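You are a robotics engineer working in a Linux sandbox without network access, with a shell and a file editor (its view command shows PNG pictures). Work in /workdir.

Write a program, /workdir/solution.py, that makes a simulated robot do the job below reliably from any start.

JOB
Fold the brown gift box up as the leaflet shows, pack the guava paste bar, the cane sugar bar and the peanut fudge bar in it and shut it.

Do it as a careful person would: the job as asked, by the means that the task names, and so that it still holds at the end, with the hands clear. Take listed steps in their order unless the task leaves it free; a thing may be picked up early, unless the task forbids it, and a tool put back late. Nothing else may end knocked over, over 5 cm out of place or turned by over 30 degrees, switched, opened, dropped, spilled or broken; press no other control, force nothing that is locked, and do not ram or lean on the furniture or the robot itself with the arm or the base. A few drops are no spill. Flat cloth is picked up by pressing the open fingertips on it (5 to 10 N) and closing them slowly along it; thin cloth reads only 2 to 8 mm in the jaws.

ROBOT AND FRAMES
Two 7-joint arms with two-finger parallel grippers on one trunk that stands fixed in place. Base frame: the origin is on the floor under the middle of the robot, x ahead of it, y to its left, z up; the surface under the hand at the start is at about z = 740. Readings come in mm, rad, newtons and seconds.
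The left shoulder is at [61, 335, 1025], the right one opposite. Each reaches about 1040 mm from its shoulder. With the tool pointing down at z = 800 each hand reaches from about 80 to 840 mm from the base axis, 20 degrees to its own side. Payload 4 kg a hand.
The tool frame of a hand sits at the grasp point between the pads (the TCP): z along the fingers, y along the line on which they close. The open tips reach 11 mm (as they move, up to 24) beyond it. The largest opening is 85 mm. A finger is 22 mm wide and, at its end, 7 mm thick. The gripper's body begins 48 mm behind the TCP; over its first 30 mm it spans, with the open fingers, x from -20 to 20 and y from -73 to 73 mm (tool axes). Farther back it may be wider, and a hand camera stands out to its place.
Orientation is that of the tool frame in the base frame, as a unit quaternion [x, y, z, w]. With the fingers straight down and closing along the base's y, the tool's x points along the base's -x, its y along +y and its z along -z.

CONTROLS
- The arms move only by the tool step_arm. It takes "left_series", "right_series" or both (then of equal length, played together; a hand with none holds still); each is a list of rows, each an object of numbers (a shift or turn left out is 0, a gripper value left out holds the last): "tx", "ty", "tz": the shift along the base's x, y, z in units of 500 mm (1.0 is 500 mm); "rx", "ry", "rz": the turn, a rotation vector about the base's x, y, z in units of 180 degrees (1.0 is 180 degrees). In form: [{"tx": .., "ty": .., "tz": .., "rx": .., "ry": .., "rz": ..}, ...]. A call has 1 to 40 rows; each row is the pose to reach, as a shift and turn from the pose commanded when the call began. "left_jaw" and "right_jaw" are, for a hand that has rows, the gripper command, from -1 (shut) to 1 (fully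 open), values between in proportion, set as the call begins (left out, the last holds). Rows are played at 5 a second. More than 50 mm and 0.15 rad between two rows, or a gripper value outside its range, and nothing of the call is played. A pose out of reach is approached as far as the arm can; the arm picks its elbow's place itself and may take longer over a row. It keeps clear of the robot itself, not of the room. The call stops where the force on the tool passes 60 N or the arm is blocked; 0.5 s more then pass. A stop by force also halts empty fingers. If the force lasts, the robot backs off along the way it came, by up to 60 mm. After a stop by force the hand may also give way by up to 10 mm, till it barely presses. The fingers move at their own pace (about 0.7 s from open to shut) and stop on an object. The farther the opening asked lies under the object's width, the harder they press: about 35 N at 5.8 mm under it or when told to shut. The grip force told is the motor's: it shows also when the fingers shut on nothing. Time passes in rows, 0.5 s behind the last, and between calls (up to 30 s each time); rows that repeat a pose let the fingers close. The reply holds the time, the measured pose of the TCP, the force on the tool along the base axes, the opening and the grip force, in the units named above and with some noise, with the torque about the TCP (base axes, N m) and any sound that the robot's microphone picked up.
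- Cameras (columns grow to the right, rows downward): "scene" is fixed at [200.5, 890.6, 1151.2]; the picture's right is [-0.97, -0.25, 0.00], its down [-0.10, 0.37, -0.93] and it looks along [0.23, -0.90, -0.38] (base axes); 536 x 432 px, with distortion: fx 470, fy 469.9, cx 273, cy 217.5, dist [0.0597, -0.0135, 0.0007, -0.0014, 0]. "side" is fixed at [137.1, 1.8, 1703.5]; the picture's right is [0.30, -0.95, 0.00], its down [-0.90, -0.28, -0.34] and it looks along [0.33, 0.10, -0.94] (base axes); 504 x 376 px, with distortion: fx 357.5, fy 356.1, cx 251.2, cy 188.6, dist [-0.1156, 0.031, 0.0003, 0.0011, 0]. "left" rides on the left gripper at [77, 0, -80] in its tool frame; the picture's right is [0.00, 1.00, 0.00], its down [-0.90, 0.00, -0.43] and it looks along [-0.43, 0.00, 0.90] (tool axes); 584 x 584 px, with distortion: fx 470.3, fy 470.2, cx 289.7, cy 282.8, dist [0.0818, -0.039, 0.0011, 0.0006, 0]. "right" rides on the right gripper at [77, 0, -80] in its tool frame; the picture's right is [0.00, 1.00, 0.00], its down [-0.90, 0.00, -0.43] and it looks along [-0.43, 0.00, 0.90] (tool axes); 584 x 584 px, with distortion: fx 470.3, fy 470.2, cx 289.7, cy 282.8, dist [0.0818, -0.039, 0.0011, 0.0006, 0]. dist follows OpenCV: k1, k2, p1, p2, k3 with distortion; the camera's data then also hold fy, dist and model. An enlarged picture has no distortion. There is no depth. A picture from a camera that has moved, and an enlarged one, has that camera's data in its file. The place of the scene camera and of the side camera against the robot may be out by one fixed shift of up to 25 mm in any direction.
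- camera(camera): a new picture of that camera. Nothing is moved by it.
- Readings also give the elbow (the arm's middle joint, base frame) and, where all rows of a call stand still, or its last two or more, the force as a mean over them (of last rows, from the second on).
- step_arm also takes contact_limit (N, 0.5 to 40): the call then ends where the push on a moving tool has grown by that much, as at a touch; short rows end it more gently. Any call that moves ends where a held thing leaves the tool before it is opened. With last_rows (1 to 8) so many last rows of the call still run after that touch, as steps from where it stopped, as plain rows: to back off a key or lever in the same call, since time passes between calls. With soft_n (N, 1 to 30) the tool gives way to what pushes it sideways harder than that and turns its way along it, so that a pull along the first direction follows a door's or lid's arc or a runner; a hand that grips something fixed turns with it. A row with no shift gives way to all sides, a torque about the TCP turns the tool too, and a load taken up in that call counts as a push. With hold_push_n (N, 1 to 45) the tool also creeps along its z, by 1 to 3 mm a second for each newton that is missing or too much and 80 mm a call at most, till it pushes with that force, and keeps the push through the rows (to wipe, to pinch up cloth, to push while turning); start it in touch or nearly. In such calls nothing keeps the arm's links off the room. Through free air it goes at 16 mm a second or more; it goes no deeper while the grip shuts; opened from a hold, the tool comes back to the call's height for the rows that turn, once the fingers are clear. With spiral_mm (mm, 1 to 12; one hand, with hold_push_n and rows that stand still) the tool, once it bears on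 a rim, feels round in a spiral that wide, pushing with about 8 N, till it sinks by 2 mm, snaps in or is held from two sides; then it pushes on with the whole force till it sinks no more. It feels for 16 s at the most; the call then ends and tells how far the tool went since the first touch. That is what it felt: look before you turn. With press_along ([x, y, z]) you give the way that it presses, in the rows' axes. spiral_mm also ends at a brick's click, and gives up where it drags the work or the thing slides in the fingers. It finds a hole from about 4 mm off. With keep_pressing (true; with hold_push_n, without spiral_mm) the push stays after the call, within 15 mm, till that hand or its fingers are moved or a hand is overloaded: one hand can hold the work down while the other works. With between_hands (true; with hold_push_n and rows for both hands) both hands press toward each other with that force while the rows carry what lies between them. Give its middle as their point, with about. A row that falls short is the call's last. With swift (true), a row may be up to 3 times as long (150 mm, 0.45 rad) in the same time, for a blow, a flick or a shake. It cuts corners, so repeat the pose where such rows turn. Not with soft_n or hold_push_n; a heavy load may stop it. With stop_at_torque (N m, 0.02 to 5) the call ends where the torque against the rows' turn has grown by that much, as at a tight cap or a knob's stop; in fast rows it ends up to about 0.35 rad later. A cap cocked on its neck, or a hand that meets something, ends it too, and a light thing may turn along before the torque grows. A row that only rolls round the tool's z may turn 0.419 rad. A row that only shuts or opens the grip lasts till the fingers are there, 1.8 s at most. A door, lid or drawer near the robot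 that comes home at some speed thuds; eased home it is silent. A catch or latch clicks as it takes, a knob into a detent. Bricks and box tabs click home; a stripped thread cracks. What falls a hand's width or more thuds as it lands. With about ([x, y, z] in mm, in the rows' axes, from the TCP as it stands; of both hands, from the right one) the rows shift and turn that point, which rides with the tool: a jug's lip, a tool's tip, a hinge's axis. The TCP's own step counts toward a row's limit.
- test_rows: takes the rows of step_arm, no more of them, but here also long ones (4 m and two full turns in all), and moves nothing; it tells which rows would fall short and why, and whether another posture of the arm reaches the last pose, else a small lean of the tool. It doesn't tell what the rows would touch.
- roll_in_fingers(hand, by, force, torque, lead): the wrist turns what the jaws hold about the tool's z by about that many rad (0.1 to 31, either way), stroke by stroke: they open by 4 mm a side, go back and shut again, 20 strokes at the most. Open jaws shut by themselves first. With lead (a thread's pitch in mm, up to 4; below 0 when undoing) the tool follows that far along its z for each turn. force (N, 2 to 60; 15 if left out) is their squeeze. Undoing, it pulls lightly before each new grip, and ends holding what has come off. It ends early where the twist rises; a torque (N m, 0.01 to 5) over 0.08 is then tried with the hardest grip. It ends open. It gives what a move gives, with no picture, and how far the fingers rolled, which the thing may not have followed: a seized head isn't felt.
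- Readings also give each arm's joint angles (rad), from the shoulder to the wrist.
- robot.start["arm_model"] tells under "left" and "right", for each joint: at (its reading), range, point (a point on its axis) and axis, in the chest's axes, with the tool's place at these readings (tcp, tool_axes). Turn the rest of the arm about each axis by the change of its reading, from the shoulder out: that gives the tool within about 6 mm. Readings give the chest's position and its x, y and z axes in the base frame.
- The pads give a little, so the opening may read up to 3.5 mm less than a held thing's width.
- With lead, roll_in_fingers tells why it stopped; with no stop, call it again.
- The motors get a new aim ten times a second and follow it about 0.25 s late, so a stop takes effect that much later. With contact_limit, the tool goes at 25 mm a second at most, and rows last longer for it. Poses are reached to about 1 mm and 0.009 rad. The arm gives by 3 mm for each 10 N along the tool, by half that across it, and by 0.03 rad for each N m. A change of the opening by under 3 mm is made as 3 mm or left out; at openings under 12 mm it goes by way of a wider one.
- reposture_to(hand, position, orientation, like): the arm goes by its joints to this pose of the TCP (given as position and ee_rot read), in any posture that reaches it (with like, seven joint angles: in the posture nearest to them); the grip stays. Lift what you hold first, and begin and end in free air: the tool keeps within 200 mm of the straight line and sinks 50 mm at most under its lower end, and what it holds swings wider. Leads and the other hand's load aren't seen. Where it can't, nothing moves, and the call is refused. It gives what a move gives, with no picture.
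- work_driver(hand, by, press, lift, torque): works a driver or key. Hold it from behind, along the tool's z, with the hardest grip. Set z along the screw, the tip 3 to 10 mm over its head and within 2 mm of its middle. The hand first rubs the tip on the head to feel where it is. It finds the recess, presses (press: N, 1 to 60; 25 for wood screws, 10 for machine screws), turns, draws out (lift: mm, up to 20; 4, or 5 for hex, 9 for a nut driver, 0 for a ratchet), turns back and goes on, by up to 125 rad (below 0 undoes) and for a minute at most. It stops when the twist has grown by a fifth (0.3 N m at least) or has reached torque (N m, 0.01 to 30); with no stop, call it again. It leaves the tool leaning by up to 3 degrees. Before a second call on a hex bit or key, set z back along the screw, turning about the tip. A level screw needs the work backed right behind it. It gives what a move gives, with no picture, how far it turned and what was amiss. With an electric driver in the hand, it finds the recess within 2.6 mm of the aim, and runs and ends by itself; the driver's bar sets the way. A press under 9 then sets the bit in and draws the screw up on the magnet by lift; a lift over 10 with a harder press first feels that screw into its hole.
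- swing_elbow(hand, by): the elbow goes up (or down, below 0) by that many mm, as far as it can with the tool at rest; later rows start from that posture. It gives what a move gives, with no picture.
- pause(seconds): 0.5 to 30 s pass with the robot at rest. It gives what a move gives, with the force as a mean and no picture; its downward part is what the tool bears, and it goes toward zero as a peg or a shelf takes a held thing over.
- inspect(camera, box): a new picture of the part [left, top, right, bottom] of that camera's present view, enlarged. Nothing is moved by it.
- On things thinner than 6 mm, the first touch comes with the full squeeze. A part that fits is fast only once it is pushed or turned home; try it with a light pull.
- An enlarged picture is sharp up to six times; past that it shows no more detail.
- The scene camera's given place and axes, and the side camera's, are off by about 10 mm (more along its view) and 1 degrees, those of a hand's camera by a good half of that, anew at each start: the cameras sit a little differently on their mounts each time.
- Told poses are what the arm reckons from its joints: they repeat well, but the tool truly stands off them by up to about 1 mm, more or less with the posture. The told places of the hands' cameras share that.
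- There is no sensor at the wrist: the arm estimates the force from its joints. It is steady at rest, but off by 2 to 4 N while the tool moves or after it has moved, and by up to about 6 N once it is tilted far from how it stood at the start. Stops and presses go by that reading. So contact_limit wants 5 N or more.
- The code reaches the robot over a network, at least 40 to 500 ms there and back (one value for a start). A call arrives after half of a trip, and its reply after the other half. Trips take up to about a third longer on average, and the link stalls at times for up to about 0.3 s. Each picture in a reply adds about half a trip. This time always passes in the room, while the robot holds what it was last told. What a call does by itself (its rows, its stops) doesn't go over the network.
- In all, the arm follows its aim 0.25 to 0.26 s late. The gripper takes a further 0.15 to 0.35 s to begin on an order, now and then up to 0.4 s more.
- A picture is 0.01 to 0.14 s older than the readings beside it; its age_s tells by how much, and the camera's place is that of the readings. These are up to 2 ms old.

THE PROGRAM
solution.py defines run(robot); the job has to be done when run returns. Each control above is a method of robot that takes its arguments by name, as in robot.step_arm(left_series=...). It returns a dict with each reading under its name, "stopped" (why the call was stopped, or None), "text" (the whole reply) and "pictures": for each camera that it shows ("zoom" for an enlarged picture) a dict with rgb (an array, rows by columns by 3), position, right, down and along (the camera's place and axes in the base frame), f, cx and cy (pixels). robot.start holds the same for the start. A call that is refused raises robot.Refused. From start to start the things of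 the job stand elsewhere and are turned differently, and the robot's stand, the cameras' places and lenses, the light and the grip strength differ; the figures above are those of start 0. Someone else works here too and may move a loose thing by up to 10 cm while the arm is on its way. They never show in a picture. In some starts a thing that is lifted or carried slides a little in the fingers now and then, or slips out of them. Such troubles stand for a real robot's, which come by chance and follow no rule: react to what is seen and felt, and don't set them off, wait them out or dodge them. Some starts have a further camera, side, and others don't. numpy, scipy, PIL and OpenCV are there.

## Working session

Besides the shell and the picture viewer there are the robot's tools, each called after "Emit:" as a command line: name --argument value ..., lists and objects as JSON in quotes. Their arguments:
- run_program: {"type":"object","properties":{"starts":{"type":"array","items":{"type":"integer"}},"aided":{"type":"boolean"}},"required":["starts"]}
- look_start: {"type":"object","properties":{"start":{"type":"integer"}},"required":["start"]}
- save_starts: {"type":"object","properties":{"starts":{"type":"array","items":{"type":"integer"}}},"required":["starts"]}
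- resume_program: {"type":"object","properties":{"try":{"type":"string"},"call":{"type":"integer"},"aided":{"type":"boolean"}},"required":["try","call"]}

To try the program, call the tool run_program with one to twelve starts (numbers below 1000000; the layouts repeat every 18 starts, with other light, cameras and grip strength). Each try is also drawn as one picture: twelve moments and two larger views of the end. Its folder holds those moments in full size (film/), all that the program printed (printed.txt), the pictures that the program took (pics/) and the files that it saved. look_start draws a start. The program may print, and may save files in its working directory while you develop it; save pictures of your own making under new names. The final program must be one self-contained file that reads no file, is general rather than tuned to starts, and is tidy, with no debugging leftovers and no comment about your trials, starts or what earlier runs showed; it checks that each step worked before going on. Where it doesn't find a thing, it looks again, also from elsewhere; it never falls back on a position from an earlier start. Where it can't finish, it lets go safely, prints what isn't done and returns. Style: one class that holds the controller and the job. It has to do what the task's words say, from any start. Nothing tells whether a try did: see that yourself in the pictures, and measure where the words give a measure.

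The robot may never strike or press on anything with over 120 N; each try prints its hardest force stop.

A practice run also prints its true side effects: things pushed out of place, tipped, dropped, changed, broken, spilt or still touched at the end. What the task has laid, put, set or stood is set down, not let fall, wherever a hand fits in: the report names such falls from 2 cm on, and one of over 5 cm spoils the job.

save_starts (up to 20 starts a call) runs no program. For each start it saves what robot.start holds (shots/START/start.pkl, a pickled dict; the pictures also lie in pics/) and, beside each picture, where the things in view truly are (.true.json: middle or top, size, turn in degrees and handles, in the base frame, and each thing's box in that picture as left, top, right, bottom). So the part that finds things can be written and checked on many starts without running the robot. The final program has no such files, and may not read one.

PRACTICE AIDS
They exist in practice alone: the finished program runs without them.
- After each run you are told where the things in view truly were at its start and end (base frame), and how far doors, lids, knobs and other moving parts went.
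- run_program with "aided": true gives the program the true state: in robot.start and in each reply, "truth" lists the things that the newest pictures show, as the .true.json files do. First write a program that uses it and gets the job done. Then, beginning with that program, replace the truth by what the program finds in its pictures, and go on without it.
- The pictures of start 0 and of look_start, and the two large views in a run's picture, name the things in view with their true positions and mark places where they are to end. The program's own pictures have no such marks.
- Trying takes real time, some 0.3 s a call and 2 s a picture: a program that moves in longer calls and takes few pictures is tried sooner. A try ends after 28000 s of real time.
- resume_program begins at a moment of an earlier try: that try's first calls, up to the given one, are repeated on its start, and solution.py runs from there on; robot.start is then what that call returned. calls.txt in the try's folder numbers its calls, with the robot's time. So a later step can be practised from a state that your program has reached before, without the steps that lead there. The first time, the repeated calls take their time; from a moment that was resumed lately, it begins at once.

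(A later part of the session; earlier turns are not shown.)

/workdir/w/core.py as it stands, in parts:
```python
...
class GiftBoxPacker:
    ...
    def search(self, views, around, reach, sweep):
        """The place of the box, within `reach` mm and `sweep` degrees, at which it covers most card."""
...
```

Emit:
run_program --starts '[918,919,920,923]' --aided true

```text
start 918: the program ran to its end; ended at 1262 s after 420 calls; force stops 0; side effects: none; picture: runs/047_start918/film.png
truly, at the start (base frame, mm): brown gift box middle [356.0, 31.0, 741.0], turned -54.0 degrees; guava paste bar middle [346.0, 398.0, 748.0], turned -49.0 degrees; brown gift box inside top [359.0, 33.0, 742.0], turned -54.0 degrees; cane sugar bar middle [454.0, 420.0, 748.0], turned 59.0 degrees; peanut fudge bar middle [509.0, -203.0, 748.0], turned 141.0 degrees; brown gift box right outer wall middle [428.0, -69.0, 741.0], turned to -0.0 degrees (shut 90.0, open 0.0); brown gift box right front ear middle [352.0, -112.0, 741.0], turned to -0.0 degrees (shut 90.0, open 0.0); brown gift box front wall middle [285.0, -20.0, 741.0], turned to 0.0 degrees (shut 90.0, open 0.0); brown gift box right wall top middle [448.0, -97.0, 741.0], turned to 0.0 degrees (shut 90.0, open 0.0); brown gift box right back ear middle [492.0, -11.0, 741.0], turned to 0.0 degrees (shut 90.0, open 0.0); brown gift box back wall middle [428.0, 82.0, 741.0], turned to -0.0 degrees (shut 90.0, open 0.0); brown gift box right inner wall middle [467.0, -125.0, 741.0], turned to 0.0 degrees (shut 90.0, open 0.0); brown gift box left outer wall middle [285.0, 131.0, 741.0], turned to -0.0 degrees (shut 90.0, open 0.0); brown gift box left front ear middle [220.0, 73.0, 741.0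], turned to -0.0 degrees (shut 90.0, open 0.0); brown gift box left lid wing middle [437.0, 220.0, 741.0], turned to 0.0 degrees (shut 90.0, open 0.0); brown gift box right lid wing middle [561.0, 46.0, 741.0], turned to 0.0 degrees (shut 90.0, open 0.0)
truly, at the end (base frame, mm): brown gift box middle [438.0, 3.0, 741.0], turned -88.0 degrees; guava paste bar middle [346.0, 398.0, 748.0], turned -49.0 degrees; brown gift box inside top [442.0, 3.0, 742.0], turned -88.0 degrees; cane sugar bar middle [518.0, 411.0, 748.0], turned 57.0 degrees; peanut fudge bar middle [576.0, -276.0, 748.0], turned 140.0 degrees; brown gift box left inner wall middle [432.0, 181.0, 789.0], turned to 1.1 degrees (shut 90.0, open 0.0); brown gift box left lid wing middle [487.0, 111.0, 860.0], turned to 0.2 degrees (shut 90.0, open 0.0); brown gift box right lid wing middle [485.0, -101.0, 859.0], turned to 21.6 degrees (shut 90.0, open 0.0); brown gift box left wall top middle [433.0, 152.0, 772.0], turned to 1.1 degrees (shut 90.0, open 0.0); brown gift box right wall top middle [442.0, -128.0, 793.0], turned to 50.8 degrees (shut 90.0, open 0.0); brown gift box right inner wall middle [441.0, -97.0, 804.0], turned to 62.5 degrees (shut 90.0, open 0.0); brown gift box left outer wall middle [434.0, 122.0, 756.0], turned to 27.8 degrees (shut 90.0, open 0.0); brown gift box right outer wall middle [441.0, -108.0, 766.0], turned to 51.2 degrees (shut 90.0, open 0.0); brown gift box tuck flap middle [483.0, 4.0, 943.0], turned to -4.1 degrees (shut 90.0, open 0.0); brown gift box left back ear middle [468.0, 93.0, 773.0], turned to 88.8 degrees (shut 90.0, open 0.0); brown gift box left front ear middle [403.0, 90.0, 772.0], turned to 91.0 degrees (shut 90.0, open 0.0)
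truly, parts that move: brown gift box right outer wall turns from 90 (shut) to 0 (open) degrees: -0 at the start, -0 to 90.6 on the way, 51.2 at the end; brown gift box right front ear turns from 90 (shut) to 0 (open) degrees: -0 at the start, -12.7 to 150.2 on the way, 89.6 at the end; brown gift box front wall turns from 90 (shut) to 0 (open) degrees: 0 at the start, 0 to 147 on the way, 88.4 at the end; brown gift box right wall top turns from 90 (shut) to 0 (open) degrees: 0 at the start, -0.2 to 87.5 on the way, 50.8 at the end; brown gift box right back ear turns from 90 (shut) to 0 (open) degrees: 0 at the start, -10.2 to 130.2 on the way, 84.5 at the end; brown gift box back wall turns from 90 (shut) to 0 (open) degrees: -0 at the start, -0 to 145.4 on the way, 86.3 at the end; brown gift box right inner wall turns from 90 (shut) to 0 (open) degrees: 0 at the start, 0 to 123.8 on the way, 62.5 at the end; brown gift box left outer wall turns from 90 (shut) to 0 (open) degrees: -0 at the start, -0 to 56.7 on the way, 27.8 at the end
Trouble: the side wall has not locked
step 7 call 341
Trouble: the side wall has not locked
step 7 call 420
Not done: lock the right side, lock the left side, pack the guava paste bar, pack the cane sugar bar, pack the peanut fudge bar, fold the right wing, fold the left wing, shut the lid
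END bw=86 fw=88 lbe=89 lfe=91 liw=1 low=28 lwt=1 lw=0 lid=11 rbe=84 rfe=90 riw=62 row=51 rwt=51 rw=22 tuck=-4 guav[-399,-84,8] cane[-408,88,8] pean[280,131,8]

start 919: the program ran to its end; ended at 1027 s after 366 calls; force stops 0; side effects: none; picture: runs/047_start919/film.png
truly, at the start (base frame, mm): brown gift box middle [408.0, 7.0, 741.0], turned -119.0 degrees; guava paste bar middle [279.0, 274.0, 748.0], turned 77.0 degrees; brown gift box inside top [412.0, 5.0, 742.0], turned -119.0 degrees; cane sugar bar middle [508.0, 294.0, 748.0], turned -1.0 degrees; peanut fudge bar middle [556.0, -179.0, 750.0], turned -168.0 degrees; brown gift box right lid wing middle [511.0, -171.0, 741.0], turned to -0.0 degrees (shut 90.0, open 0.0); brown gift box lid middle [562.0, -77.0, 741.0], turned to -0.0 degrees (shut 90.0, open 0.0); brown gift box right back ear middle [430.0, -134.0, 741.0], turned to 0.0 degrees (shut 90.0, open 0.0); brown gift box tuck flap middle [635.0, -118.0, 741.0], turned to 0.0 degrees (shut 90.0, open 0.0); brown gift box back wall middle [486.0, -36.0, 741.0], turned to -0.0 degrees (shut 90.0, open 0.0); brown gift box right outer wall middle [349.0, -101.0, 741.0], turned to 0.0 degrees (shut 90.0, open 0.0); brown gift box right wall top middle [333.0, -131.0, 741.0], turned to -0.0 degrees (shut 90.0, open 0.0); brown gift box left lid wing middle [614.0, 16.0, 741.0], turned to 0.0 degrees (shut 90.0, open 0.0); brown gift box right inner wall middle [317.0, -161.0, 741.0], turned to -0.0 degrees (shut 90.0, open 0.0); brown gift box left back ear middle [538.0, 64.0, 741.0], turned to -0.0 degrees (shut 90.0, open 0.0); brown gift box right front ear middle [278.0, -51.0, 741.0], turned to 0.0 degrees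 (shut 90.0, open 0.0)
truly, at the end (base frame, mm): brown gift box middle [465.0, -299.0, 741.0], turned -2.0 degrees; guava paste bar middle [301.0, 357.0, 748.0], turned 76.0 degrees; brown gift box inside top [465.0, -295.0, 742.0], turned -2.0 degrees; cane sugar bar middle [547.0, 375.0, 748.0], turned -1.0 degrees; peanut fudge bar middle [629.0, -273.0, 748.0], turned -167.0 degrees; brown gift box tuck flap middle [469.0, -202.0, 939.0], turned to -3.9 degrees (shut 90.0, open 0.0); brown gift box lid middle [468.0, -216.0, 856.0], turned to 9.2 degrees (shut 90.0, open 0.0); brown gift box front wall middle [463.0, -356.0, 773.0], turned to 87.5 degrees (shut 90.0, open 0.0); brown gift box left lid wing middle [362.0, -211.0, 857.0], turned to -0.3 degrees (shut 90.0, open 0.0); brown gift box right lid wing middle [565.0, -238.0, 860.0], turned to 50.0 degrees (shut 90.0, open 0.0); brown gift box left front ear middle [375.0, -328.0, 772.0], turned to 89.2 degrees (shut 90.0, open 0.0); brown gift box right inner wall middle [569.0, -303.0, 811.0], turned to 77.0 degrees (shut 90.0, open 0.0); brown gift box right front ear middle [551.0, -335.0, 772.0], turned to 91.9 degrees (shut 90.0, open 0.0); brown gift box left back ear middle [378.0, -254.0, 777.0], turned to 88.8 degrees (shut 90.0, open 0.0); brown gift box right wall top middle [596.0, -304.0, 794.0], turned to 23.0 degrees (shut 90.0, open 0.0); brown gift box left inner wall middle [285.0, -291.0, 787.0], turned to 1.0 degrees (shut 90.0, open 0.0)
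truly, parts that move: brown gift box right lid wing turns from 90 (shut) to 0 (open) degrees: -0 at the start, -0 to 61.4 on the way, 50 at the end; brown gift box lid turns from 90 (shut) to 0 (open) degrees: -0 at the start, -0 to 20.9 on the way, 9.2 at the end; brown gift box right back ear turns from 90 (shut) to 0 (open) degrees: 0 at the start, -12.8 to 153 on the way, 86.4 at the end; brown gift box tuck flap turns from 90 (shut) to 0 (open) degrees: 0 at the start, -30.7 to 81.9 on the way, -3.9 at the end; brown gift box back wall turns from 90 (shut) to 0 (open) degrees: -0 at the start, -0 to 146.7 on the way, 72.7 at the end; brown gift box right outer wall turns from 90 (shut) to 0 (open) degrees: 0 at the start, 0 to 90.6 on the way, 90.4 at the end; brown gift box right wall top turns from 90 (shut) to 0 (open) degrees: -0 at the start, -0.3 to 56 on the way, 23 at the end; brown gift box left lid wing turns from 90 (shut) to 0 (open) degrees: 0 at the start, -0.4 to 0.1 on the way, -0.3 at the end
Trouble: the box is not to be made out
step 7 call 344
Trouble: the box is not to be made out
step 7 call 366
Not done: lock the right side, lock the left side, pack the guava paste bar, pack the cane sugar bar, pack the peanut fudge bar, fold the right wing, fold the left wing, shut the lid
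END bw=73 fw=88 lbe=89 lfe=89 liw=1 low=28 lwt=1 lw=-0 lid=9 rbe=86 rfe=92 riw=77 row=90 rwt=23 rw=50 tuck=-4 guav[275,206,8] cane[227,448,8] pean[860,608,8]

start 920: the program ran to its end; ended at 962 s after 354 calls; force stops 0; side effects: none; picture: runs/047_start920/film.png
truly, at the start (base frame, mm): brown gift box middle [367.0, 73.0, 741.0], turned -81.0 degrees; guava paste bar middle [433.0, 510.0, 748.0], turned 56.0 degrees; brown gift box inside top [371.0, 74.0, 742.0], turned -81.0 degrees; cane sugar bar middle [513.0, 307.0, 748.0], turned 104.0 degrees; peanut fudge bar middle [605.0, -214.0, 748.0], turned -73.0 degrees; brown gift box right outer wall middle [387.0, -48.0, 741.0], turned to -0.0 degrees (shut 90.0, open 0.0); brown gift box right wall top middle [392.0, -82.0, 741.0], turned to 0.0 degrees (shut 90.0, open 0.0); brown gift box right front ear middle [300.0, -53.0, 741.0], turned to -0.0 degrees (shut 90.0, open 0.0); brown gift box right inner wall middle [398.0, -115.0, 741.0], turned to 0.0 degrees (shut 90.0, open 0.0); brown gift box right back ear middle [470.0, -24.0, 741.0], turned to 0.0 degrees (shut 90.0, open 0.0); brown gift box front wall middle [280.0, 59.0, 741.0], turned to 0.0 degrees (shut 90.0, open 0.0); brown gift box back wall middle [454.0, 88.0, 741.0], turned to -0.0 degrees (shut 90.0, open 0.0); brown gift box left inner wall middle [335.0, 262.0, 741.0], turned to 0.0 degrees (shut 90.0, open 0.0); brown gift box right lid wing middle [558.0, -3.0, 741.0], turned to 0.0 degrees (shut 90.0, open 0.0); brown gift box left back ear middle [433.0, 199.0, 741.0], turned to 0.0 degrees (shut 90.0, open 0.0); brown gift box left wall top middle [341.0, 228.0, 741.0], turned to 0.0 degrees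 (shut 90.0, open 0.0)
truly, at the end (base frame, mm): brown gift box middle [497.0, -282.0, 741.0], turned 24.0 degrees; guava paste bar middle [433.0, 510.0, 748.0], turned 56.0 degrees; brown gift box inside top [496.0, -278.0, 742.0], turned 24.0 degrees; cane sugar bar middle [565.0, 356.0, 748.0], turned 105.0 degrees; peanut fudge bar middle [629.0, -239.0, 748.0], turned -72.0 degrees; brown gift box tuck flap middle [451.0, -178.0, 935.0], turned to -4.0 degrees (shut 90.0, open 0.0); brown gift box left lid wing middle [362.0, -240.0, 855.0], turned to -0.7 degrees (shut 90.0, open 0.0); brown gift box left front ear middle [429.0, -348.0, 773.0], turned to 88.6 degrees (shut 90.0, open 0.0); brown gift box left inner wall middle [333.0, -354.0, 788.0], turned to 0.7 degrees (shut 90.0, open 0.0); brown gift box lid middle [460.0, -197.0, 854.0], turned to 8.7 degrees (shut 90.0, open 0.0); brown gift box left wall top middle [360.0, -342.0, 771.0], turned to 0.6 degrees (shut 90.0, open 0.0); brown gift box front wall middle [521.0, -335.0, 773.0], turned to 86.8 degrees (shut 90.0, open 0.0); brown gift box left back ear middle [399.0, -277.0, 778.0], turned to 90.5 degrees (shut 90.0, open 0.0); brown gift box left outer wall middle [388.0, -330.0, 756.0], turned to 27.2 degrees (shut 90.0, open 0.0); brown gift box right lid wing middle [558.0, -171.0, 859.0], turned to 43.0 degrees (shut 90.0, open 0.0); brown gift box right inner wall middle [596.0, -238.0, 809.0], turned to 77.3 degrees (shut 90.0, open 0.0)
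truly, parts that move: brown gift box right outer wall turns from 90 (shut) to 0 (open) degrees: -0 at the start, -0 to 90.6 on the way, 48.3 at the end; brown gift box right wall top turns from 90 (shut) to 0 (open) degrees: 0 at the start, -0.3 to 55.4 on the way, 23.6 at the end; brown gift box right front ear turns from 90 (shut) to 0 (open) degrees: -0 at the start, -10 to 154.6 on the way, 92.1 at the end; brown gift box right inner wall turns from 90 (shut) to 0 (open) degrees: 0 at the start, 0 to 129.8 on the way, 77.3 at the end; brown gift box right back ear turns from 90 (shut) to 0 (open) degrees: 0 at the start, -12.2 to 150.9 on the way, 86.3 at the end; brown gift box front wall turns from 90 (shut) to 0 (open) degrees: 0 at the start, 0 to 145.7 on the way, 86.8 at the end; brown gift box back wall turns from 90 (shut) to 0 (open) degrees: -0 at the start, -0 to 146.4 on the way, 67.9 at the end; brown gift box left inner wall turns from 90 (shut) to 0 (open) degrees: 0 at the start, 0 to 1 on the way, 0.7 at the end
[318] fit 0.00 fw=87 lbe=90 lfe=89 low=27 rbe=86 rfe=92 riw=77 row=48 rwt=24 heard: thud
Trouble: the box is not to be made out
step 7 call 332
Trouble: the box is not to be made out
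step 7 call 354
Not done: lock the right side, lock the left side, pack the guava paste bar, pack the cane sugar bar, pack the peanut fudge bar, fold the right wing, fold the left wing, shut the lid
END bw=68 fw=87 lbe=90 lfe=89 liw=1 low=27 lwt=1 lw=-1 lid=9 rbe=86 rfe=92 riw=77 row=48 rwt=24 rw=43 tuck=-4 guav[-373,-725,8] cane[-420,-528,8] pean[-207,32,8]

start 923: the program ran to its end; ended at 1247 s after 498 calls; force stops 0; side effects: none; picture: runs/047_start923/film.png
truly, at the start (base frame, mm): brown gift box middle [488.0, 0.0, 741.0], turned -43.0 degrees; guava paste bar middle [419.0, 267.0, 748.0], turned 111.0 degrees; brown gift box inside top [491.0, 3.0, 742.0], turned -43.0 degrees; cane sugar bar middle [542.0, 323.0, 748.0], turned 22.0 degrees; peanut fudge bar middle [517.0, -332.0, 748.0], turned -168.0 degrees; brown gift box right front ear middle [511.0, -140.0, 741.0], turned to -0.0 degrees (shut 90.0, open 0.0); brown gift box right outer wall middle [577.0, -84.0, 741.0], turned to -0.0 degrees (shut 90.0, open 0.0); brown gift box right wall top middle [602.0, -108.0, 741.0], turned to 0.0 degrees (shut 90.0, open 0.0); brown gift box right inner wall middle [627.0, -131.0, 741.0], turned to 0.0 degrees (shut 90.0, open 0.0); brown gift box front wall middle [428.0, -64.0, 741.0], turned to 0.0 degrees (shut 90.0, open 0.0); brown gift box left lid wing middle [531.0, 201.0, 741.0], turned to 0.0 degrees (shut 90.0, open 0.0); brown gift box left back ear middle [465.0, 141.0, 741.0], turned to 0.0 degrees (shut 90.0, open 0.0); brown gift box right back ear middle [629.0, -15.0, 741.0], turned to 0.0 degrees (shut 90.0, open 0.0); brown gift box lid middle [608.0, 127.0, 741.0], turned to -0.0 degrees (shut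 90.0, open 0.0); brown gift box back wall middle [548.0, 64.0, 741.0], turned to -0.0 degrees (shut 90.0, open 0.0); brown gift box left wall top middle [373.0, 108.0, 741.0], turned to 0.0 degrees (shut 90.0, open 0.0)
truly, at the end (base frame, mm): brown gift box middle [430.0, -1.0, 741.0], turned -90.0 degrees; guava paste bar middle [350.0, 417.0, 748.0], turned 111.0 degrees; brown gift box inside top [434.0, -1.0, 742.0], turned -90.0 degrees; cane sugar bar middle [598.0, 344.0, 748.0], turned 23.0 degrees; peanut fudge bar middle [585.0, -365.0, 748.0], turned -168.0 degrees; brown gift box right lid wing middle [492.0, -108.0, 861.0], turned to 0.1 degrees (shut 90.0, open 0.0); brown gift box left lid wing middle [492.0, 106.0, 861.0], turned to 0.1 degrees (shut 90.0, open 0.0); brown gift box right wall top middle [430.0, -90.0, 805.0], turned to 88.4 degrees (shut 90.0, open 0.0); brown gift box left wall top middle [431.0, 88.0, 806.0], turned to 73.3 degrees (shut 90.0, open 0.0); brown gift box right outer wall middle [430.0, -92.0, 773.0], turned to 89.6 degrees (shut 90.0, open 0.0); brown gift box left outer wall middle [431.0, 90.0, 773.0], turned to 89.7 degrees (shut 90.0, open 0.0); brown gift box right inner wall middle [430.0, -87.0, 774.0], turned to 91.7 degrees (shut 90.0, open 0.0); brown gift box right back ear middle [463.0, -90.0, 772.0], turned to 89.5 degrees (shut 90.0, open 0.0); brown gift box tuck flap middle [497.0, -1.0, 943.0], turned to -2.8 degrees (shut 90.0, open 0.0); brown gift box right front ear middle [399.0, -89.0, 771.0], turned to 89.5 degrees (shut 90.0, open 0.0); brown gift box left inner wall middle [431.0, 85.0, 775.0], turned to 105.2 degrees (shut 90.0, open 0.0)
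truly, parts that move: brown gift box right front ear turns from 90 (shut) to 0 (open) degrees: -0 at the start, -12.5 to 154.8 on the way, 89.5 at the end; brown gift box right outer wall turns from 90 (shut) to 0 (open) degrees: -0 at the start, -0 to 90.4 on the way, 89.6 at the end; brown gift box right wall top turns from 90 (shut) to 0 (open) degrees: 0 at the start, -0.3 to 103.6 on the way, 88.4 at the end; brown gift box right inner wall turns from 90 (shut) to 0 (open) degrees: 0 at the start, 0 to 105 on the way, 91.7 at the end; brown gift box front wall turns from 90 (shut) to 0 (open) degrees: 0 at the start, 0 to 146.9 on the way, 89.9 at the end; brown gift box left lid wing turns from 90 (shut) to 0 (open) degrees: 0 at the start, 0 to 0.1 on the way, 0.1 at the end; brown gift box left back ear turns from 90 (shut) to 0 (open) degrees: 0 at the start, -14.8 to 152 on the way, 89.5 at the end; brown gift box right back ear turns from 90 (shut) to 0 (open) degrees: 0 at the start, -14.8 to 154.5 on the way, 89.5 at the end
Trouble: the bar slipped out of the fingers
step 1 call 71
Trouble: the side wall has not locked
step 7 call 374
Trouble: the side wall has not locked
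step 8 call 452
Trouble: the side wall has not locked
step 8 call 498
Not done: lock the left side, pack the guava paste bar, pack the cane sugar bar, pack the peanut fudge bar, fold the right wing, fold the left wing, shut the lid
END bw=87 fw=90 lbe=90 lfe=90 liw=105 low=90 lwt=73 lw=0 lid=-0 rbe=90 rfe=90 riw=92 row=90 rwt=88 rw=0 tuck=-3 guav[-417,-84,8] cane[-345,165,8] pean[364,157,8]
```

```bash
cd /workdir && sed -n '/^== 1/,$p' runs/047_start918/marks.txt | grep -v "\] fit\|^     err" | cut -c1-150
```

```text
== 1 raise_front_wall  call 38 t125
[40] bar cane sugar bar [499.0,387.4,55.9] 0.55 
[44] bar cane sugar bar [499.8,386.7,56.4] 0.80 
[48] grip 2.3 18.7 [-210,328,4] f[1,-1,2] o40 box-1+0+0/+1 
[49] bar 19.3 [-210,327,26] f[1,1,-1] o40 box-1+0+0/+1 held[-5,1,19] t0 
[51] down [-218,358,4] f[-1,-1,6] o40 box-1+0+0/+1 held[-6,1,19] t0 
[57] bar peanut fudge bar [507.2,-202.3,140.0] 0.91 
[62] grip 2.3 0.0 [272,-13,3] f[1,-2,0] o38 box-1+0+0/+1  STOP stopped in row 1 (right hand): the held thing left the tool;
[64] grip 7.3 10.7 [272,-14,3] f[2,-1,0] o35 box-1+0+0/+1 
[65] bar 11.0 [272,-13,25] f[1,-1,-1] o35 box-1+0+0/+1 held[-5,0,19] t0 
[67] down [370,0,3] f[1,1,4] o35 box-1+0+0/+1 held[-5,0,18] t0 
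[73] confirm 33249 33249 
     at [398.0,48.0,-141.0] err -0.6 +1.3 -0.2
[88] confirm 48395 48395 
     at [417.0,67.0,-171.0] err -0.8 +0.8 -0.4
[103] confirm 35108 35108 
     at [426.0,61.0,-178.0] err -1.4 +1.0 -0.2
[118] confirm 45108 43700 
[123] scooped [23,-73,61] f[0,-6,15] o0 box+1+6+0/+1 fw=68
[125] backed 13.8 [25,-135,36] f[0,0,2] o0 box+1+3+0/+1 fw=36
[128] overbent [25,-14,26] f[-1,-5,4] o0 box+1+3+0/+1 fw=147 lfe=-13 rfe=-13
[129] released [24,-113,49] f[1,-1,1] o0 box+1+3+0/+1 fw=88 lfe=-1 rfe=-1
     at [426.0,58.0,-178.0] err +0.2 +0.5 -0.6 fw 87/88 rw 4/0
== 2 raise_back_wall  call 140 t416
[142] confirm 35919 35919 
[147] scooped [-2,231,58] f[0,5,11] o0 box-1-7+0/+1 tuck=82
[149] backed 10.7 [0,305,34] f[0,0,2] o0 box-1-7+0/+1 tuck=45
[152] pinched 2.0 [12,251,26] f[-2,-3,6] o2 box-1-6+0/+1 tuck=42
[154] swung [12,7,203] f[-3,2,3] o2 box-2-3+0/-0 bw=102 lid=9 tuck=-31
[157] freed [11,179,229] f[0,2,0] o34 box-2-3+0/-0 bw=51 lid=12 tuck=-4
[163] confirm -23525 16160  STOP stopped in row 1 (left hand): the held thing left the tool; 
[167] behind [-25,115,19] f[0,2,2] o0 box-1-4+0/+1 
[169] overbent [-25,13,28] f[3,5,6] o0 box-1-5+0/+1 bw=145 fw=87 lbe=-10 lid=10 rbe=-10
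[170] released [-25,113,49] f[-1,1,2] o0 box-1-5+0/+1 bw=88 lbe=-1 rbe=-1
     at [428.0,63.0,-178.0] err -1.0 +1.1 -0.6 bw 88/88 lid 11/10 tuck -4/-4
== 3 fold_ears right call 181 t564
[183] confirm 15586 15561 
[185] pinched 2.0 [-38,-56,31] f[-1,1,0] o2 box+2-1+0/-0 fw=90
[190] ear [61,41,37] f[20,-1,34] o0 box-15+3+15/+5 t16 bw=79 fw=106 rbe=118 rfe=4 rw=21
[191] released [156,20,29] f[1,1,2] o0 box-0-1+1/+0 bw=75 fw=90 rbe=70 rfe=0 rw=24
[194] ear [55,-29,34] f[1,2,0] o0 box-0-1+0/-1 rfe=150
[195] released [156,-20,30] f[1,1,-1] o0 box-0-1+1/+0 rfe=90
     at [429.0,1.0,-91.0] err -1.1 +0.4 -1.0 bw 75/75 rfe 90/90 rbe 84/70 rw 1/24
== 4 fold_ears left call 207 t663
[209] confirm 24388 24086 
[211] pinched 2.0 [39,-56,31] f[2,0,3] o2 box+1+1+0/+0 fw=90
[216] ear [-53,41,23] f[-1,2,2] o0 box-0-1+0/+1 bw=63 lbe=150
[217] released [-157,21,30] f[-1,-1,1] o0 box+1+1+0/+0 lbe=90
[220] ear [-56,-29,34] f[-1,3,0] o0 box+1-0+0/+0 lfe=154
[221] released [-156,-20,30] f[-2,-1,4] o0 box+1+1+0/+0 lfe=92
     at [431.0,-0.0,-91.0] err -1.0 -0.2 -0.7 bw 64/64 lfe 90/92 lbe 93/90 rbe 84/70 rw 1/24
== 5 crease_side right call 233 t758
[235] confirm 26856 23350 
[237] pinched 2.0 [40,-56,32] f[0,1,0] o2 box+2+0+0/-0 fw=90
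[240] rolled [93,-56,64] f[1,2,0] o2 box+47+1+79/+0 t60 bw=67 rbe=75 row=60 rwt=1
[241] level [39,-55,33] f[1,-1,4] o2 box+2+1+0/+0 bw=69 rbe=70 rfe=88 row=30
     at [432.0,-2.0,-91.0] err -0.3 +0.5 -0.8 bw 70/69 row 32/30 rbe 84/70 rw 1/24
== 6 crease_side left call 252 t808
[254] confirm 13534 8756 
[256] pinched 2.0 [-39,-55,32] f[-1,1,1] o2 box+1-1+0/-0 fw=90
[259] rolled [-92,-55,64] f[-2,-1,2] o2 box-44-1+82/+0 t60 lbe=89 lfe=91 liw=1 low=57 lwt=2
[260] level [-38,-55,33] f[2,0,5] o2 box+1-0+0/+0 bw=70 low=28 lwt=1
     at [431.0,-0.0,-91.0] err -0.6 +0.9 -0.6 bw 72/70 low 28/28 rbe 84/70 rw 1/23
== 7 fold_side right call 271 t857
[273] confirm 13498 9401 
[275] pinched 2.0 [-39,-56,32] f[1,1,2] o2 box+2-1+0/-0 fw=90
[278] behind [24,117,49] f[-1,0,1] o0 box+2-1+0/+0 
[279] wall [25,53,50] f[0,3,0] o0 box+2-2+0/-1 bw=92
[280] wall [200,130,130] f[-1,1,-1] o0 box+1-1+0/+0 bw=88
     at [431.0,-2.0,-91.0] err +0.3 +1.6 -0.8 bw 88/87 row 27/10 rbe 84/69 rw 1/23
[296] confirm 14012 12641 
[298] pinched 2.0 [-39,-56,31] f[0,1,1] o2 box-0-1+0/-0 bw=87 fw=90
[302] comb [171,2,84] f[2,0,1] o0 box-0-1+0/+0 rbe=71 riw=20 row=30 rwt=22
[304] comb [77,3,69] f[2,1,1] o62 box-0-1+0/+0 rbe=90 rfe=90 riw=18 row=89 rwt=28
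[305] squeeze [66,3,58] f[1,1,2] o62 box-0-1+0/+0 rbe=95 riw=24 row=90 rwt=46
[306] squeeze [66,3,49] f[0,0,1] o58 box-0-1+0/+0 bw=74 rbe=97 riw=33 rwt=56
[307] squeeze [67,3,39] f[1,1,2] o52 box-0-1+0/+0 rbe=93 riw=65 rwt=45
[308] squeeze [73,3,32] f[2,3,2] o40 box-0-1+0/+0 rbe=89 riw=98 row=89 rwt=34
[309] squeeze [76,3,24] f[1,-1,10] o34 box-0-1+0/+0 riw=114 rwt=31
[312] squeeze [86,34,23] f[-4,-6,3] o9 box-2+9+1/+3 t1 bw=78 fw=88 rbe=90 riw=124 row=90 rwt=53
[313] palm [84,37,15] f[-2,-5,14] o13 box-2+9+0/+3 bw=79 riw=121 rwt=52
[318] press 10 [87,3,70] f[1,-1,8] o0 box-0-1+0/+0 bw=80? fw=90 rbe=76 riw=86 row=38 rwt=31
[319] press 15 [86,3,70] f[1,-2,15] o0 box-0-1+0/+0 rbe=79
[320] press 20 [86,3,69] f[0,-3,20] o0 box-0-1+0/+0 rbe=83 riw=88 row=39
[321] press 26 [84,3,68] f[0,-4,25] o0 box-0-1+0/+0 rbe=88
     at [430.0,-3.0,-91.0] err +2.7 +0.9 -0.7 row 38/38 rwt 44/29 riw 50/72 rbe 84/75 rw 1/23
[341] FAILED 
== 7 fold_side right call 341 t1044
     at [430.0,-1.0,-91.0] err +1.2 +1.1 -0.6 rwt 44/29 riw 49/72 rbe 84/75 rw 1/23
[351] confirm 11703 10552 
[353] pinched 2.0 [-39,-56,32] f[2,1,4] o2 box-0-1+0/-0 fw=90
[356] behind [25,117,49] f[0,1,0] o0 box+1-1+0/+0 
[357] wall [25,53,50] f[2,3,0] o0 box+1-4+0/+0 bw=90 fw=91 lid=8 rbe=86 rw=4
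[358] wall [200,131,130] f[0,1,1] o0 box+1-1+0/+0 bw=85 rw=15
     at [430.0,-2.0,-91.0] err +1.8 +0.9 -0.8 bw 85/84 rwt 43/28 riw 48/72 rbe 84/80 rw 1/15
[374] confirm 11393 10724 
[376] pinched 2.0 [-39,-55,31] f[0,0,3] o2 box-1+0+0/-0 bw=84 fw=90
[380] comb [170,3,84] f[1,2,0] o0 box-1+0+0/+0 
[382] comb [78,3,71] f[3,1,4] o64 box-3-1+0/+0 rbe=85 riw=67 row=64 rwt=44
[383] squeeze [66,4,60] f[2,1,4] o65 box-2+0+0/+0 row=75 rwt=41 rw=22
[384] squeeze [65,3,50] f[2,0,6] o62 box-2+0+0/+0 bw=79 rbe=87 riw=69 row=80
[385] squeeze [66,3,41] f[-1,0,7] o55 box-2+0+0/+0 rbe=92 riw=85 row=86 rwt=32
[386] squeeze [72,4,35] f[0,0,7] o44 box-2+0+0/+0 riw=89 row=90 rwt=49
[387] squeeze [78,4,27] f[5,-2,20] o39 box-2+0+0/+0 rbe=93 rfe=96 riw=97 rwt=60
[390] squeeze [79,34,39] f[-5,-12,39] o35 box-4+9+1/+3 t1 bw=84 fw=88 rbe=89 rfe=89 riw=82 rwt=88
[391] palm [78,35,40] f[1,-2,4] o35 box-2+9+1/+2 riw=91 rwt=81
[397] press 10 [87,4,55] f[0,0,10] o36 box-2+8+1/+2 t1 lid=11? rbe=82 riw=68 row=50 rwt=47 STOP stopped in row 2 (right hand): the held thing left the
[398] press 15 [87,4,47] f[2,0,12] o41 box-2+8+1/+2 t1 
[399] press 20 [89,4,30] f[2,-2,12] o68 box-2+8+1/+2 rbe=97 riw=71 row=55 rwt=45
[400] press 26 [88,5,15] f[7,-3,26] o88 box-3+8+0/+2 rbe=130 rfe=135 riw=82 row=61 rwt=33
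     at [439.0,1.0,-89.0] err +1.8 +0.6 -0.8 row 53/51 rwt 88/51 riw 90/62 rw 1/22
[420] FAILED 
END bw=86 fw=88 lbe=89 lfe=91 liw=1 low=28 lwt=1 lw=0 lid=11 rbe=84 rfe=90 riw=62 row=51 rwt=51 rw=22 tuck=-4 guav[-399,-84,8] cane[-408,88,8] pean[28
```

```bash
cd /workdir && for s in 919 920 923; do echo "#### $s"; sed -n '/^== 3/,$p' runs/047_start$s/marks.txt | grep -v "\] fit\|^     err\|^     at\|confirm\|pinched\|rolled\|level\|behind" | cut -c1-130 | head -62; done
```

```text
#### 919
== 3 fold_ears right call 177 t504
[186] ear [54,40,22] f[-1,0,2] o0 box+1-1+0/-1 bw=67 lid=7 rbe=153 rw=11
[187] released [156,20,29] f[-3,-1,3] o0 box+1-1+0/+0 rbe=92
[190] ear [56,-29,34] f[-1,0,2] o0 box+1-1+0/+0 rfe=154
[191] released [157,-21,28] f[-4,-2,3] o0 box+1-0+0/+0 rfe=92
== 4 fold_ears left call 203 t598
[212] ear [-54,40,22] f[3,2,0] o0 box-0-1+0/+0 bw=69 lbe=152 lid=9
[213] released [-157,19,29] f[3,1,0] o0 box+1-0+0/+0 lbe=91
[216] ear [-55,-29,34] f[1,0,-2] o0 box-0-1+0/+0 lfe=153
[217] released [-156,-20,29] f[1,0,0] o0 box+1-0+0/+0 lfe=91
== 5 crease_side right call 229 t688
== 6 crease_side left call 248 t735
== 7 fold_side right call 267 t780
[275] wall [25,53,50] f[1,1,2] o0 box+1-3+0/-1 bw=92
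[276] wall [199,130,129] f[1,0,3] o0 box+1-0+0/+0 bw=89
[298] comb [170,4,84] f[0,0,3] o0 box+1-0+0/+0 riw=3 row=49 rwt=3
[300] comb [78,3,70] f[-2,-1,4] o62 box+1-0+0/+0 rbe=93 riw=14 row=90 rwt=31 rw=59
[301] squeeze [66,3,59] f[-2,-2,3] o62 box+0+0+0/+0 rbe=96 riw=12 rwt=56
[302] squeeze [65,4,49] f[-1,2,5] o58 box+0+0+0/+0 riw=37 rwt=53
[303] squeeze [67,3,40] f[0,0,3] o52 box+1-0+0/+0 bw=64 rbe=94 riw=72 rwt=39
[304] squeeze [72,4,37] f[3,0,10] o40 box+0+0+0/+0 rbe=91 riw=105 rwt=23
[305] squeeze [75,5,31] f[1,-4,24] o34 box+0+0+0/+0 rbe=90 rfe=92 riw=114 rwt=26
[308] squeeze [83,35,25] f[-4,-11,6] o10 box-5+13+0/+7 fw=89 rfe=90 riw=128 rwt=50
[309] palm [83,32,25] f[-1,-6,1] o9 box-4+14+1/+4 riw=126
[314] press 10 [94,13,57] f[1,4,0] o10 box+11+1+18/-2 t9 bw=68 rwt=49 rw=54
[315] press 15 [92,14,30] f[1,4,8] o7 box+4-0+5/-1 t1 riw=129 rwt=50
[316] press 20 [92,15,25] f[4,-1,19] o7 box+2+1+3/-1 t1 
[317] press 26 [91,16,25] f[4,-3,27] o7 box+2+2+3/-1 t2 
[344] FAILED 
== 7 fold_side right call 344 t975
[366] FAILED 
END bw=73 fw=88 lbe=89 lfe=89 liw=1 low=28 lwt=1 lw=-0 lid=9 rbe=86 rfe=92 riw=77 row=90 rwt=23 rw=50 tuck=-4 guav[275,206,8] cane
#### 920
== 3 fold_ears right call 164 t473
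[173] ear [54,40,22] f[0,0,3] o0 box-0-1+0/-1 bw=65 lid=8 rbe=151 rw=6
[174] released [156,20,30] f[-1,-2,0] o0 box+0+0+0/+0 rbe=90
[177] ear [56,-29,34] f[0,1,-1] o0 box+0+0+0/+0 rfe=155
[178] released [156,-20,29] f[0,-2,0] o0 box+0+0+0/+0 rfe=92
== 4 fold_ears left call 190 t563
[199] ear [-54,40,21] f[-1,-1,0] o0 box-2-1+0/+0 bw=70 lbe=155
[200] released [-157,20,29] f[0,-1,0] o0 box-1-1+0/+0 lbe=93
[203] ear [-56,-29,33] f[-1,-2,1] o0 box-2-1+0/+0 lfe=153
[204] released [-157,-20,28] f[-1,-2,-2] o0 box-2-1+0/+0 lfe=91
== 5 crease_side right call 216 t650
== 6 crease_side left call 235 t693
== 7 fold_side right call 254 t736
[262] wall [25,54,51] f[1,1,1] o0 box-1-1+1/+0 t1 bw=92 fw=91 lid=9
[263] wall [199,129,130] f[2,0,-2] o0 box-2+1+0/+0 bw=89 fw=90
[285] comb [170,2,85] f[-1,-2,-1] o0 box+0+0+0/+0 riw=3 row=49 rwt=4
[287] comb [77,2,69] f[1,-1,2] o62 box+0+0+0/+0 rbe=92 riw=14 row=90 rwt=30 rw=48
[288] squeeze [66,2,59] f[1,0,2] o62 box+0+0+0/+0 rbe=96 riw=12 rwt=55
[289] squeeze [65,3,49] f[0,-2,0] o58 box+0+0+0/+0 riw=36 rwt=53
[290] squeeze [66,3,40] f[-2,-2,1] o53 box+0+0+0/+0 bw=63 rbe=94 riw=70 rwt=40
[292] squeeze [71,4,35] f[-1,-1,5] o40 box+0+0+0/+0 rbe=90 riw=106 rwt=24 STOP stopped in row 6 (right hand): the held thing left 
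[293] squeeze [74,4,30] f[-1,-3,22] o35 box+0+0+0/+0 rfe=99 riw=114 rwt=26
[296] squeeze [82,34,25] f[-7,-13,7] o11 box-5+14+1/+6 bw=65 fw=88 rfe=90 riw=126 rwt=50
[297] palm [82,38,16] f[-4,-10,14] o10 box-5+13+0/+6 rwt=51
[302] press 10 [94,11,35] f[1,0,4] o7 box+7-4+11/-2 t4 bw=67 fw=90 riw=128 rw=43
[303] press 15 [92,12,19] f[3,-3,15] o6 box+2-4+3/-1 t2 riw=129
[304] press 20 [92,13,19] f[4,-4,20] o6 box+2-4+3/-1 t2 rwt=50
[305] press 26 [91,13,18] f[6,-6,28] o6 box+2-3+3/-1 t2 
[332] FAILED 
== 7 fold_side right call 332 t923
[354] FAILED 
END bw=68 fw=87 lbe=90 lfe=89 liw=1 low=27 lwt=1 lw=-1 lid=9 rbe=86 rfe=92 riw=77 row=48 rwt=24 rw=43 tuck=-4 guav[-373,-725,8] ca
#### 923
== 3 fold_ears right call 215 t541
[224] ear [54,40,22] f[0,2,-2] o0 box+2-1+0/-1 bw=70 rbe=154
[225] released [157,20,29] f[0,2,-1] o0 box+2-0+0/+0 rbe=92
[228] ear [56,-30,33] f[0,2,0] o0 box+2-0+0/+0 rfe=155
[229] released [157,-20,29] f[2,1,-2] o0 box+2-0+0/+0 rfe=93
== 4 fold_ears left call 241 t632
[250] ear [-54,40,21] f[-2,1,1] o0 box+1-0+0/+1 bw=68 lbe=152
[251] released [-156,21,29] f[-3,0,0] o0 box+2-0+0/+0 lbe=91
[254] ear [-55,-29,33] f[-2,1,0] o0 box+2-0+0/+0 lfe=151
[255] released [-156,-20,28] f[-2,0,-1] o0 box+2-0+0/+0 lfe=90
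== 5 crease_side right call 267 t718
== 6 crease_side left call 286 t761
== 7 fold_side right call 305 t803
[313] wall [25,53,50] f[-2,5,2] o0 box+1-1+0/-1 t1 bw=92
[314] wall [198,130,130] f[-2,1,0] o0 box+1-0+0/+0 bw=88
[336] comb [169,2,84] f[2,2,-2] o0 box+1+1+0/+0 riw=3 row=50 rwt=3
[338] comb [77,3,69] f[3,1,-1] o62 box+1+1+0/+0 riw=14 row=90 rwt=31
[339] squeeze [66,3,59] f[0,3,-2] o62 box+1+1+0/+0 riw=13 rwt=56
[340] squeeze [65,3,49] f[3,1,-1] o56 box+1+1+0/+0 riw=12 rwt=76
[341] squeeze [66,3,39] f[1,0,1] o53 box+1+1+0/+0 riw=10 rwt=95
[342] squeeze [73,2,33] f[1,1,2] o40 box+1+1+0/+0 rbe=90 riw=25 rwt=103
[343] squeeze [76,3,20] f[0,0,4] o33 box+1+1+0/+0 rfe=91 riw=44
[346] squeeze [89,40,24] f[-2,0,2] o8 box+1+2+0/+1 rfe=90 riw=104 rwt=74
[347] palm [89,40,14] f[0,0,11] o8 box+1+2+0/+1 
[352] press 10 [88,3,66] f[0,0,10] o0 box+1+1+0/+0 
[353] press 15 [87,3,66] f[0,-1,14] o0 box+1+1+0/+0 riw=105 rwt=73
[354] press 20 [87,3,66] f[0,-2,20] o0 box+1+1+0/+0 
[355] press 26 [87,3,66] f[1,-4,27] o0 box+1+1+0/+0 
[374] FAILED 
== 7 fold_side right call 374 t963
[391] squeeze [89,40,24] f[-1,-1,-2] o6 box+0+2+2/+0 t1 fw=91 riw=97 rwt=84
[392] palm [89,40,13] f[-1,-2,6] o6 box+0+1+0/+0 bw=87 fw=90 riw=92 rwt=88 heard: click,click
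== 8 fold_side left call 406 t1038
[414] comb [-170,3,85] f[-3,0,-2] o0 box+0+1+0/+0 liw=3 low=49 lwt=3
[416] comb [-77,3,70] f[-3,1,0] o62 box+1+1+0/+0 lfe=90 liw=14 low=90 lwt=29
[417] squeeze [-65,4,59] f[-2,0,0] o62 box+1+1+0/+0 liw=13 lwt=55
[418] squeeze [-65,4,49] f[-1,-1,0] o58 box+1+1+0/+0 lwt=75
[419] squeeze [-67,3,41] f[0,-1,0] o52 box+1+1+0/+0 liw=10 lwt=96
[420] squeeze [-73,3,33] f[1,0,1] o40 box+1+1+0/+0 liw=26 lwt=104
[421] squeeze [-76,3,20] f[0,0,-1] o32 box+0+1+0/+0 liw=46
[424] squeeze [-88,40,25] f[1,0,2] o8 box+0+1+0/+0 liw=104 lwt=74
[425] palm [-88,41,14] f[-2,0,8] o8 box+0+1+0/+0 
[430] press 10 [-88,4,66] f[-3,-2,9] o0 box+1-0+0/+0 
[431] press 15 [-88,4,66] f[-3,-1,15] o0 box+1-0+0/+0 
[432] press 20 [-88,4,66] f[-4,-3,20] o0 box+1-0+0/+0 liw=105
[433] press 26 [-88,4,66] f[-5,-4,28] o0 box+1-0+0/+0 
[452] FAILED 
== 8 fold_side left call 452 t1146
[469] squeeze [-88,40,23] f[0,0,-3] o8 box+0+1+1/+0 t1 
[471] palm [-87,40,14] f[0,-1,6] o8 box+1+1+0/+0 
[476] press 10 [-88,3,67] f[-2,-1,9] o0 box+1+1+0/+0 
[477] press 15 [-88,3,66] f[-3,-2,15] o0 box+1+1+0/+0 
[478] press 20 [-87,3,66] f[-4,-3,20] o0 box+1+1+0/+0 lwt=73
[479] press 26 [-87,3,66] f[-5,-4,25] o0 box+1+1+0/+0 
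[498] FAILED 
END bw=87 fw=90 lbe=90 lfe=90 liw=105 low=90 lwt=73 lw=0 lid=-0 rbe=90 rfe=90 riw=92 row=90 rwt=88 rw=0 tuck=-3 guav[-417,-84,8] c
```

```bash
cd /workdir
python3 - <<'EOF'
import json,re,numpy as np,glob
for d in sorted(glob.glob('runs/04[67]_start*')):
    L=[json.loads(l) for l in open(d+'/log.jsonl')]; M=open(d+'/marks.txt').read()
    M2=M[M.index('== 2'):]
    g=lambda tag: re.search(r'\[(\d+)\] '+tag+r'.*',M2)
    n=int(g('scooped').group(1)); k=max(e['n'] for e in L if e['n']<n and e['k'].get('keep_pressing'))
    P={e['n']:e['r'] for e in L if 'left_position' in e['r']}
    out=[]
    for tag in ('scooped','backed','pinched','swung','freed'):
        m=g(tag); r=P[int(m.group(1))]; out.append('%s %+.1f(%s) F%s'%(tag[:2],-(r['left_position'][1]-P[k]['left_position'][1]),re.search(r'box[+-]\d+([+-]\d+)',m.group(0)).group(1),np.round(np.array(r['right_wrist_force'])[1:]-np.array(P[int(g('backed').group(1))]['right_wrist_force'])[1:]).astype(int).tolist()))
    print(d[-12:],*out,re.findall(r'lid=(\d+)',g('swung').group(0)+g('freed').group(0)))
EOF
python3 - <<'EOF'
import json,re,glob
for d in sorted(glob.glob('/workdir/runs/04[67]_start*')):
    L={e['n']:e for e in map(json.loads,open(d+'/log.jsonl'))}
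    for m in re.finditer(r'\[(\d+)\] squeeze \[(-?)8\d,[34]\d.*',open(d+'/marks.txt').read()):
        h='left' if m.group(2) else 'right'; r=L[int(m.group(1))]['r']; print(d[-3:],h,r[h+'_opening'],r[h+'_gripper_force'],m.group(0)[-50:])
EOF
grep -h "^     at\|confirm" runs/047_start9{19,20,23}/marks.txt | head -0; for s in 919 920 923; do sed -n '/^== 0/,/^== 2/p' runs/047_start$s/marks.txt | grep "calib\|  at\|grip\|bar [0-9]\|FAIL" | cut -c1-110; done
```

```text
046_start907 sc -2.8(-6) F[-3, 11] ba -2.7(-6) F[0, 0] pi -2.6(-6) F[4, 5] sw +0.7(-3) F[-1, 3] fr +0.7(-3) F[0, 0] ['5', '2']
046_start909 sc -1.6(-2) F[-1, 6] ba -1.6(-2) F[0, 0] pi -1.5(-2) F[-2, 4] sw +0.7(+1) F[-2, -10] fr +0.8(+1) F[0, -1] ['3', '1']
046_start912 sc -1.8(-7) F[-6, 10] ba -1.7(-7) F[0, 0] pi -1.6(-7) F[3, 4] sw +1.6(-4) F[-3, 3] fr +1.6(-4) F[0, -2] ['8', '11']
046_start916 sc -0.9(-4) F[-5, 11] ba -0.8(-4) F[0, 0] pi -0.6(-4) F[0, 2] sw +3.0(-0) F[-3, 2] fr +3.0(-0) F[-1, 2] ['5', '1']
047_start918 sc -2.0(-7) F[-5, 10] ba -2.0(-7) F[0, 0] pi -1.8(-6) F[3, 4] sw +1.0(-3) F[-1, 2] fr +1.0(-3) F[-2, -1] ['9', '12']
047_start919 sc -2.7(-7) F[-4, 12] ba -2.7(-7) F[0, 0] pi -2.5(-7) F[4, 9] sw +0.5(-4) F[0, 6] fr +0.5(-4) F[1, 1] ['8', '11']
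047_start920 sc -2.2(-8) F[-4, 10] ba -2.2(-8) F[0, 0] pi -2.0(-8) F[3, 6] sw +1.2(-5) F[-1, 4] fr +1.2(-5) F[0, 1] ['8', '11']
047_start923 sc -2.6(-5) F[-1, 11] ba -2.5(-5) F[0, 0] pi -2.4(-5) F[2, 4] sw +0.8(-2) F[0, -2] fr +1.0(-2) F[1, 0] ['4', '2']
909 right 6.5 5.3 23] f[1,3,0] o6 box+1-0+0/+0 rfe=90 riw=104 rwt=76
909 left 6.8 0.1  row 11 (left hand): the held thing left the tool;
916 left 6.5 4.1 3] f[1,2,-4] o6 box-1+1+1/+0 lfe=90 liw=104 lwt=77
918 right 8.8 7.5 9+1/+3 t1 bw=78 fw=88 rbe=90 riw=124 row=90 rwt=53
919 right 9.9 18.3 1,6] o10 box-5+13+0/+7 fw=89 rfe=90 riw=128 rwt=50
920 right 11.2 14.7 11 box-5+14+1/+6 bw=65 fw=88 rfe=90 riw=126 rwt=50
923 right 8.0 3.3 4] f[-2,0,2] o8 box+1+2+0/+1 rfe=90 riw=104 rwt=74
923 right 6.4 1.1 f[-1,-1,-2] o6 box+0+2+2/+0 t1 fw=91 riw=97 rwt=84
923 left 8.4 3.7 -88,40,25] f[1,0,2] o8 box+0+1+0/+0 liw=104 lwt=74
923 left 7.6 1.5  squeeze [-88,40,23] f[0,0,-3] o8 box+0+1+1/+0 t1 
[38] calib [409.4,7.4,-118.7,-3.8,1.7,15.8,-0.1,-0.0,-0.0,3.2,4.4,-6.1,-0.3,-0.4,0.4] 0.96 
[44] grip 2.3 1.0 [-175,-241,3] f[-1,-1,-1] o37 box+1-1+0/-0 
[46] grip 6.3 4.3 [-175,-241,3] f[0,-1,0] o34 box+1-1+0/-0 
[47] bar 4.6 [-175,-242,25] f[0,2,-2] o34 box+1-1+0/-0 held[-7,0,19] t0 
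[59] grip 2.3 17.2 [-298,-53,3] f[1,0,0] o40 box+1-1+0/-0 
[60] bar 17.1 [-298,-53,25] f[1,0,-3] o40 box+1-1+0/-0 held[-9,0,19] t0 
[73] grip 2.3 1.0 [96,214,4] f[-1,0,1] o38 box+1-1+0/-0  STOP stopped in row 1 (right hand): the held thing le
[75] grip 6.3 13.1 [96,214,4] f[0,-1,3] o36 box+1-1+0/-0 
[76] bar 13.9 [97,213,25] f[-2,-2,-2] o36 box+1-1+0/-0 held[-6,0,17] t0 
     at [410.0,62.0,-166.0] err -0.7 -0.1 -0.3
     at [426.0,61.0,-178.0] err -0.8 -0.8 +0.4
     at [426.0,58.0,-177.0] err -1.2 -1.3 -0.3 fw 87/87
[37] calib [366.1,72.9,-80.4,1.5,0.2,6.3,0.4,0.2,-0.3,-0.6,0.2,-0.1,0.2,0.5,-0.3] 0.90 
[43] grip 2.3 20.2 [-210,182,4] f[0,-2,1] o40 box+0+1+0/-1 
[44] bar 19.8 [-210,182,26] f[-1,-2,0] o40 box+0+1+0/-1 held[-7,0,19] t0 
[61] grip 2.3 5.4 [274,264,4] f[2,-2,4] o39 box+0+1+0/-1  STOP stopped in row 1 (right hand): the held thing l
[62] bar 4.7 [274,263,25] f[-1,-2,-1] o39 box+0+1+0/-1 held[-4,0,20] t0 
     at [402.0,63.0,-157.0] err +0.6 -0.6 -0.2
     at [431.0,57.0,-180.0] err -0.4 -0.8 +0.5 lw 4/0
     at [433.0,53.0,-179.0] err -0.6 -0.2 -0.2 fw 86/87
[39] calib [487.5,0.6,-43.5,-1.0,1.0,6.0,0.1,0.1,0.2,5.0,-1.3,-0.6,0.2,0.1,-0.1] 0.96 
[45] grip 2.3 1.6 [-235,150,3] f[-1,0,1] o37 box+1-0+0/+0 
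[47] grip 4.6 1.7 [-235,150,4] f[0,0,2] o36 box+1-0+0/+0 
[49] grip 8.8 4.8 [-235,150,4] f[0,1,2] o33 box+1-0+0/+0 
[50] bar 4.6 [-235,150,26] f[0,1,0] o33 box+1-0+0/+0 held[-6,0,20] t0 
[62] grip 2.3 17.7 [-185,270,3] f[-1,1,1] o40 box+1-0+0/+0 
[71] FAILED  STOP stopped in row 1 (left hand): the held thing left the tool; 
     at [487.0,1.0,-44.0] err -0.8 +0.0 -0.5
[85] grip 2.3 17.1 [-184,271,3] f[0,0,1] o40 box+1-0+0/+1 
[86] bar 17.3 [-184,271,25] f[-1,0,-1] o40 box+1-0+0/+1 held[-9,1,18] t0 
[98] grip 2.3 4.0 [248,-225,3] f[2,0,-1] o39 box+1-0+0/+1 
[99] bar 3.7 [248,-226,25] f[1,0,-1] o39 box+1-0+0/+1 held[-6,0,19] t0 
     at [447.0,51.0,-141.0] err -0.8 -0.6 -0.3
     at [468.0,65.0,-172.0] err -0.0 -0.6 +0.0
     at [478.0,58.0,-179.0] err +0.0 -0.4 -0.2
     at [479.0,56.0,-179.0] err +0.4 -0.8 +0.0 fw 88/88 rw 4/0
```

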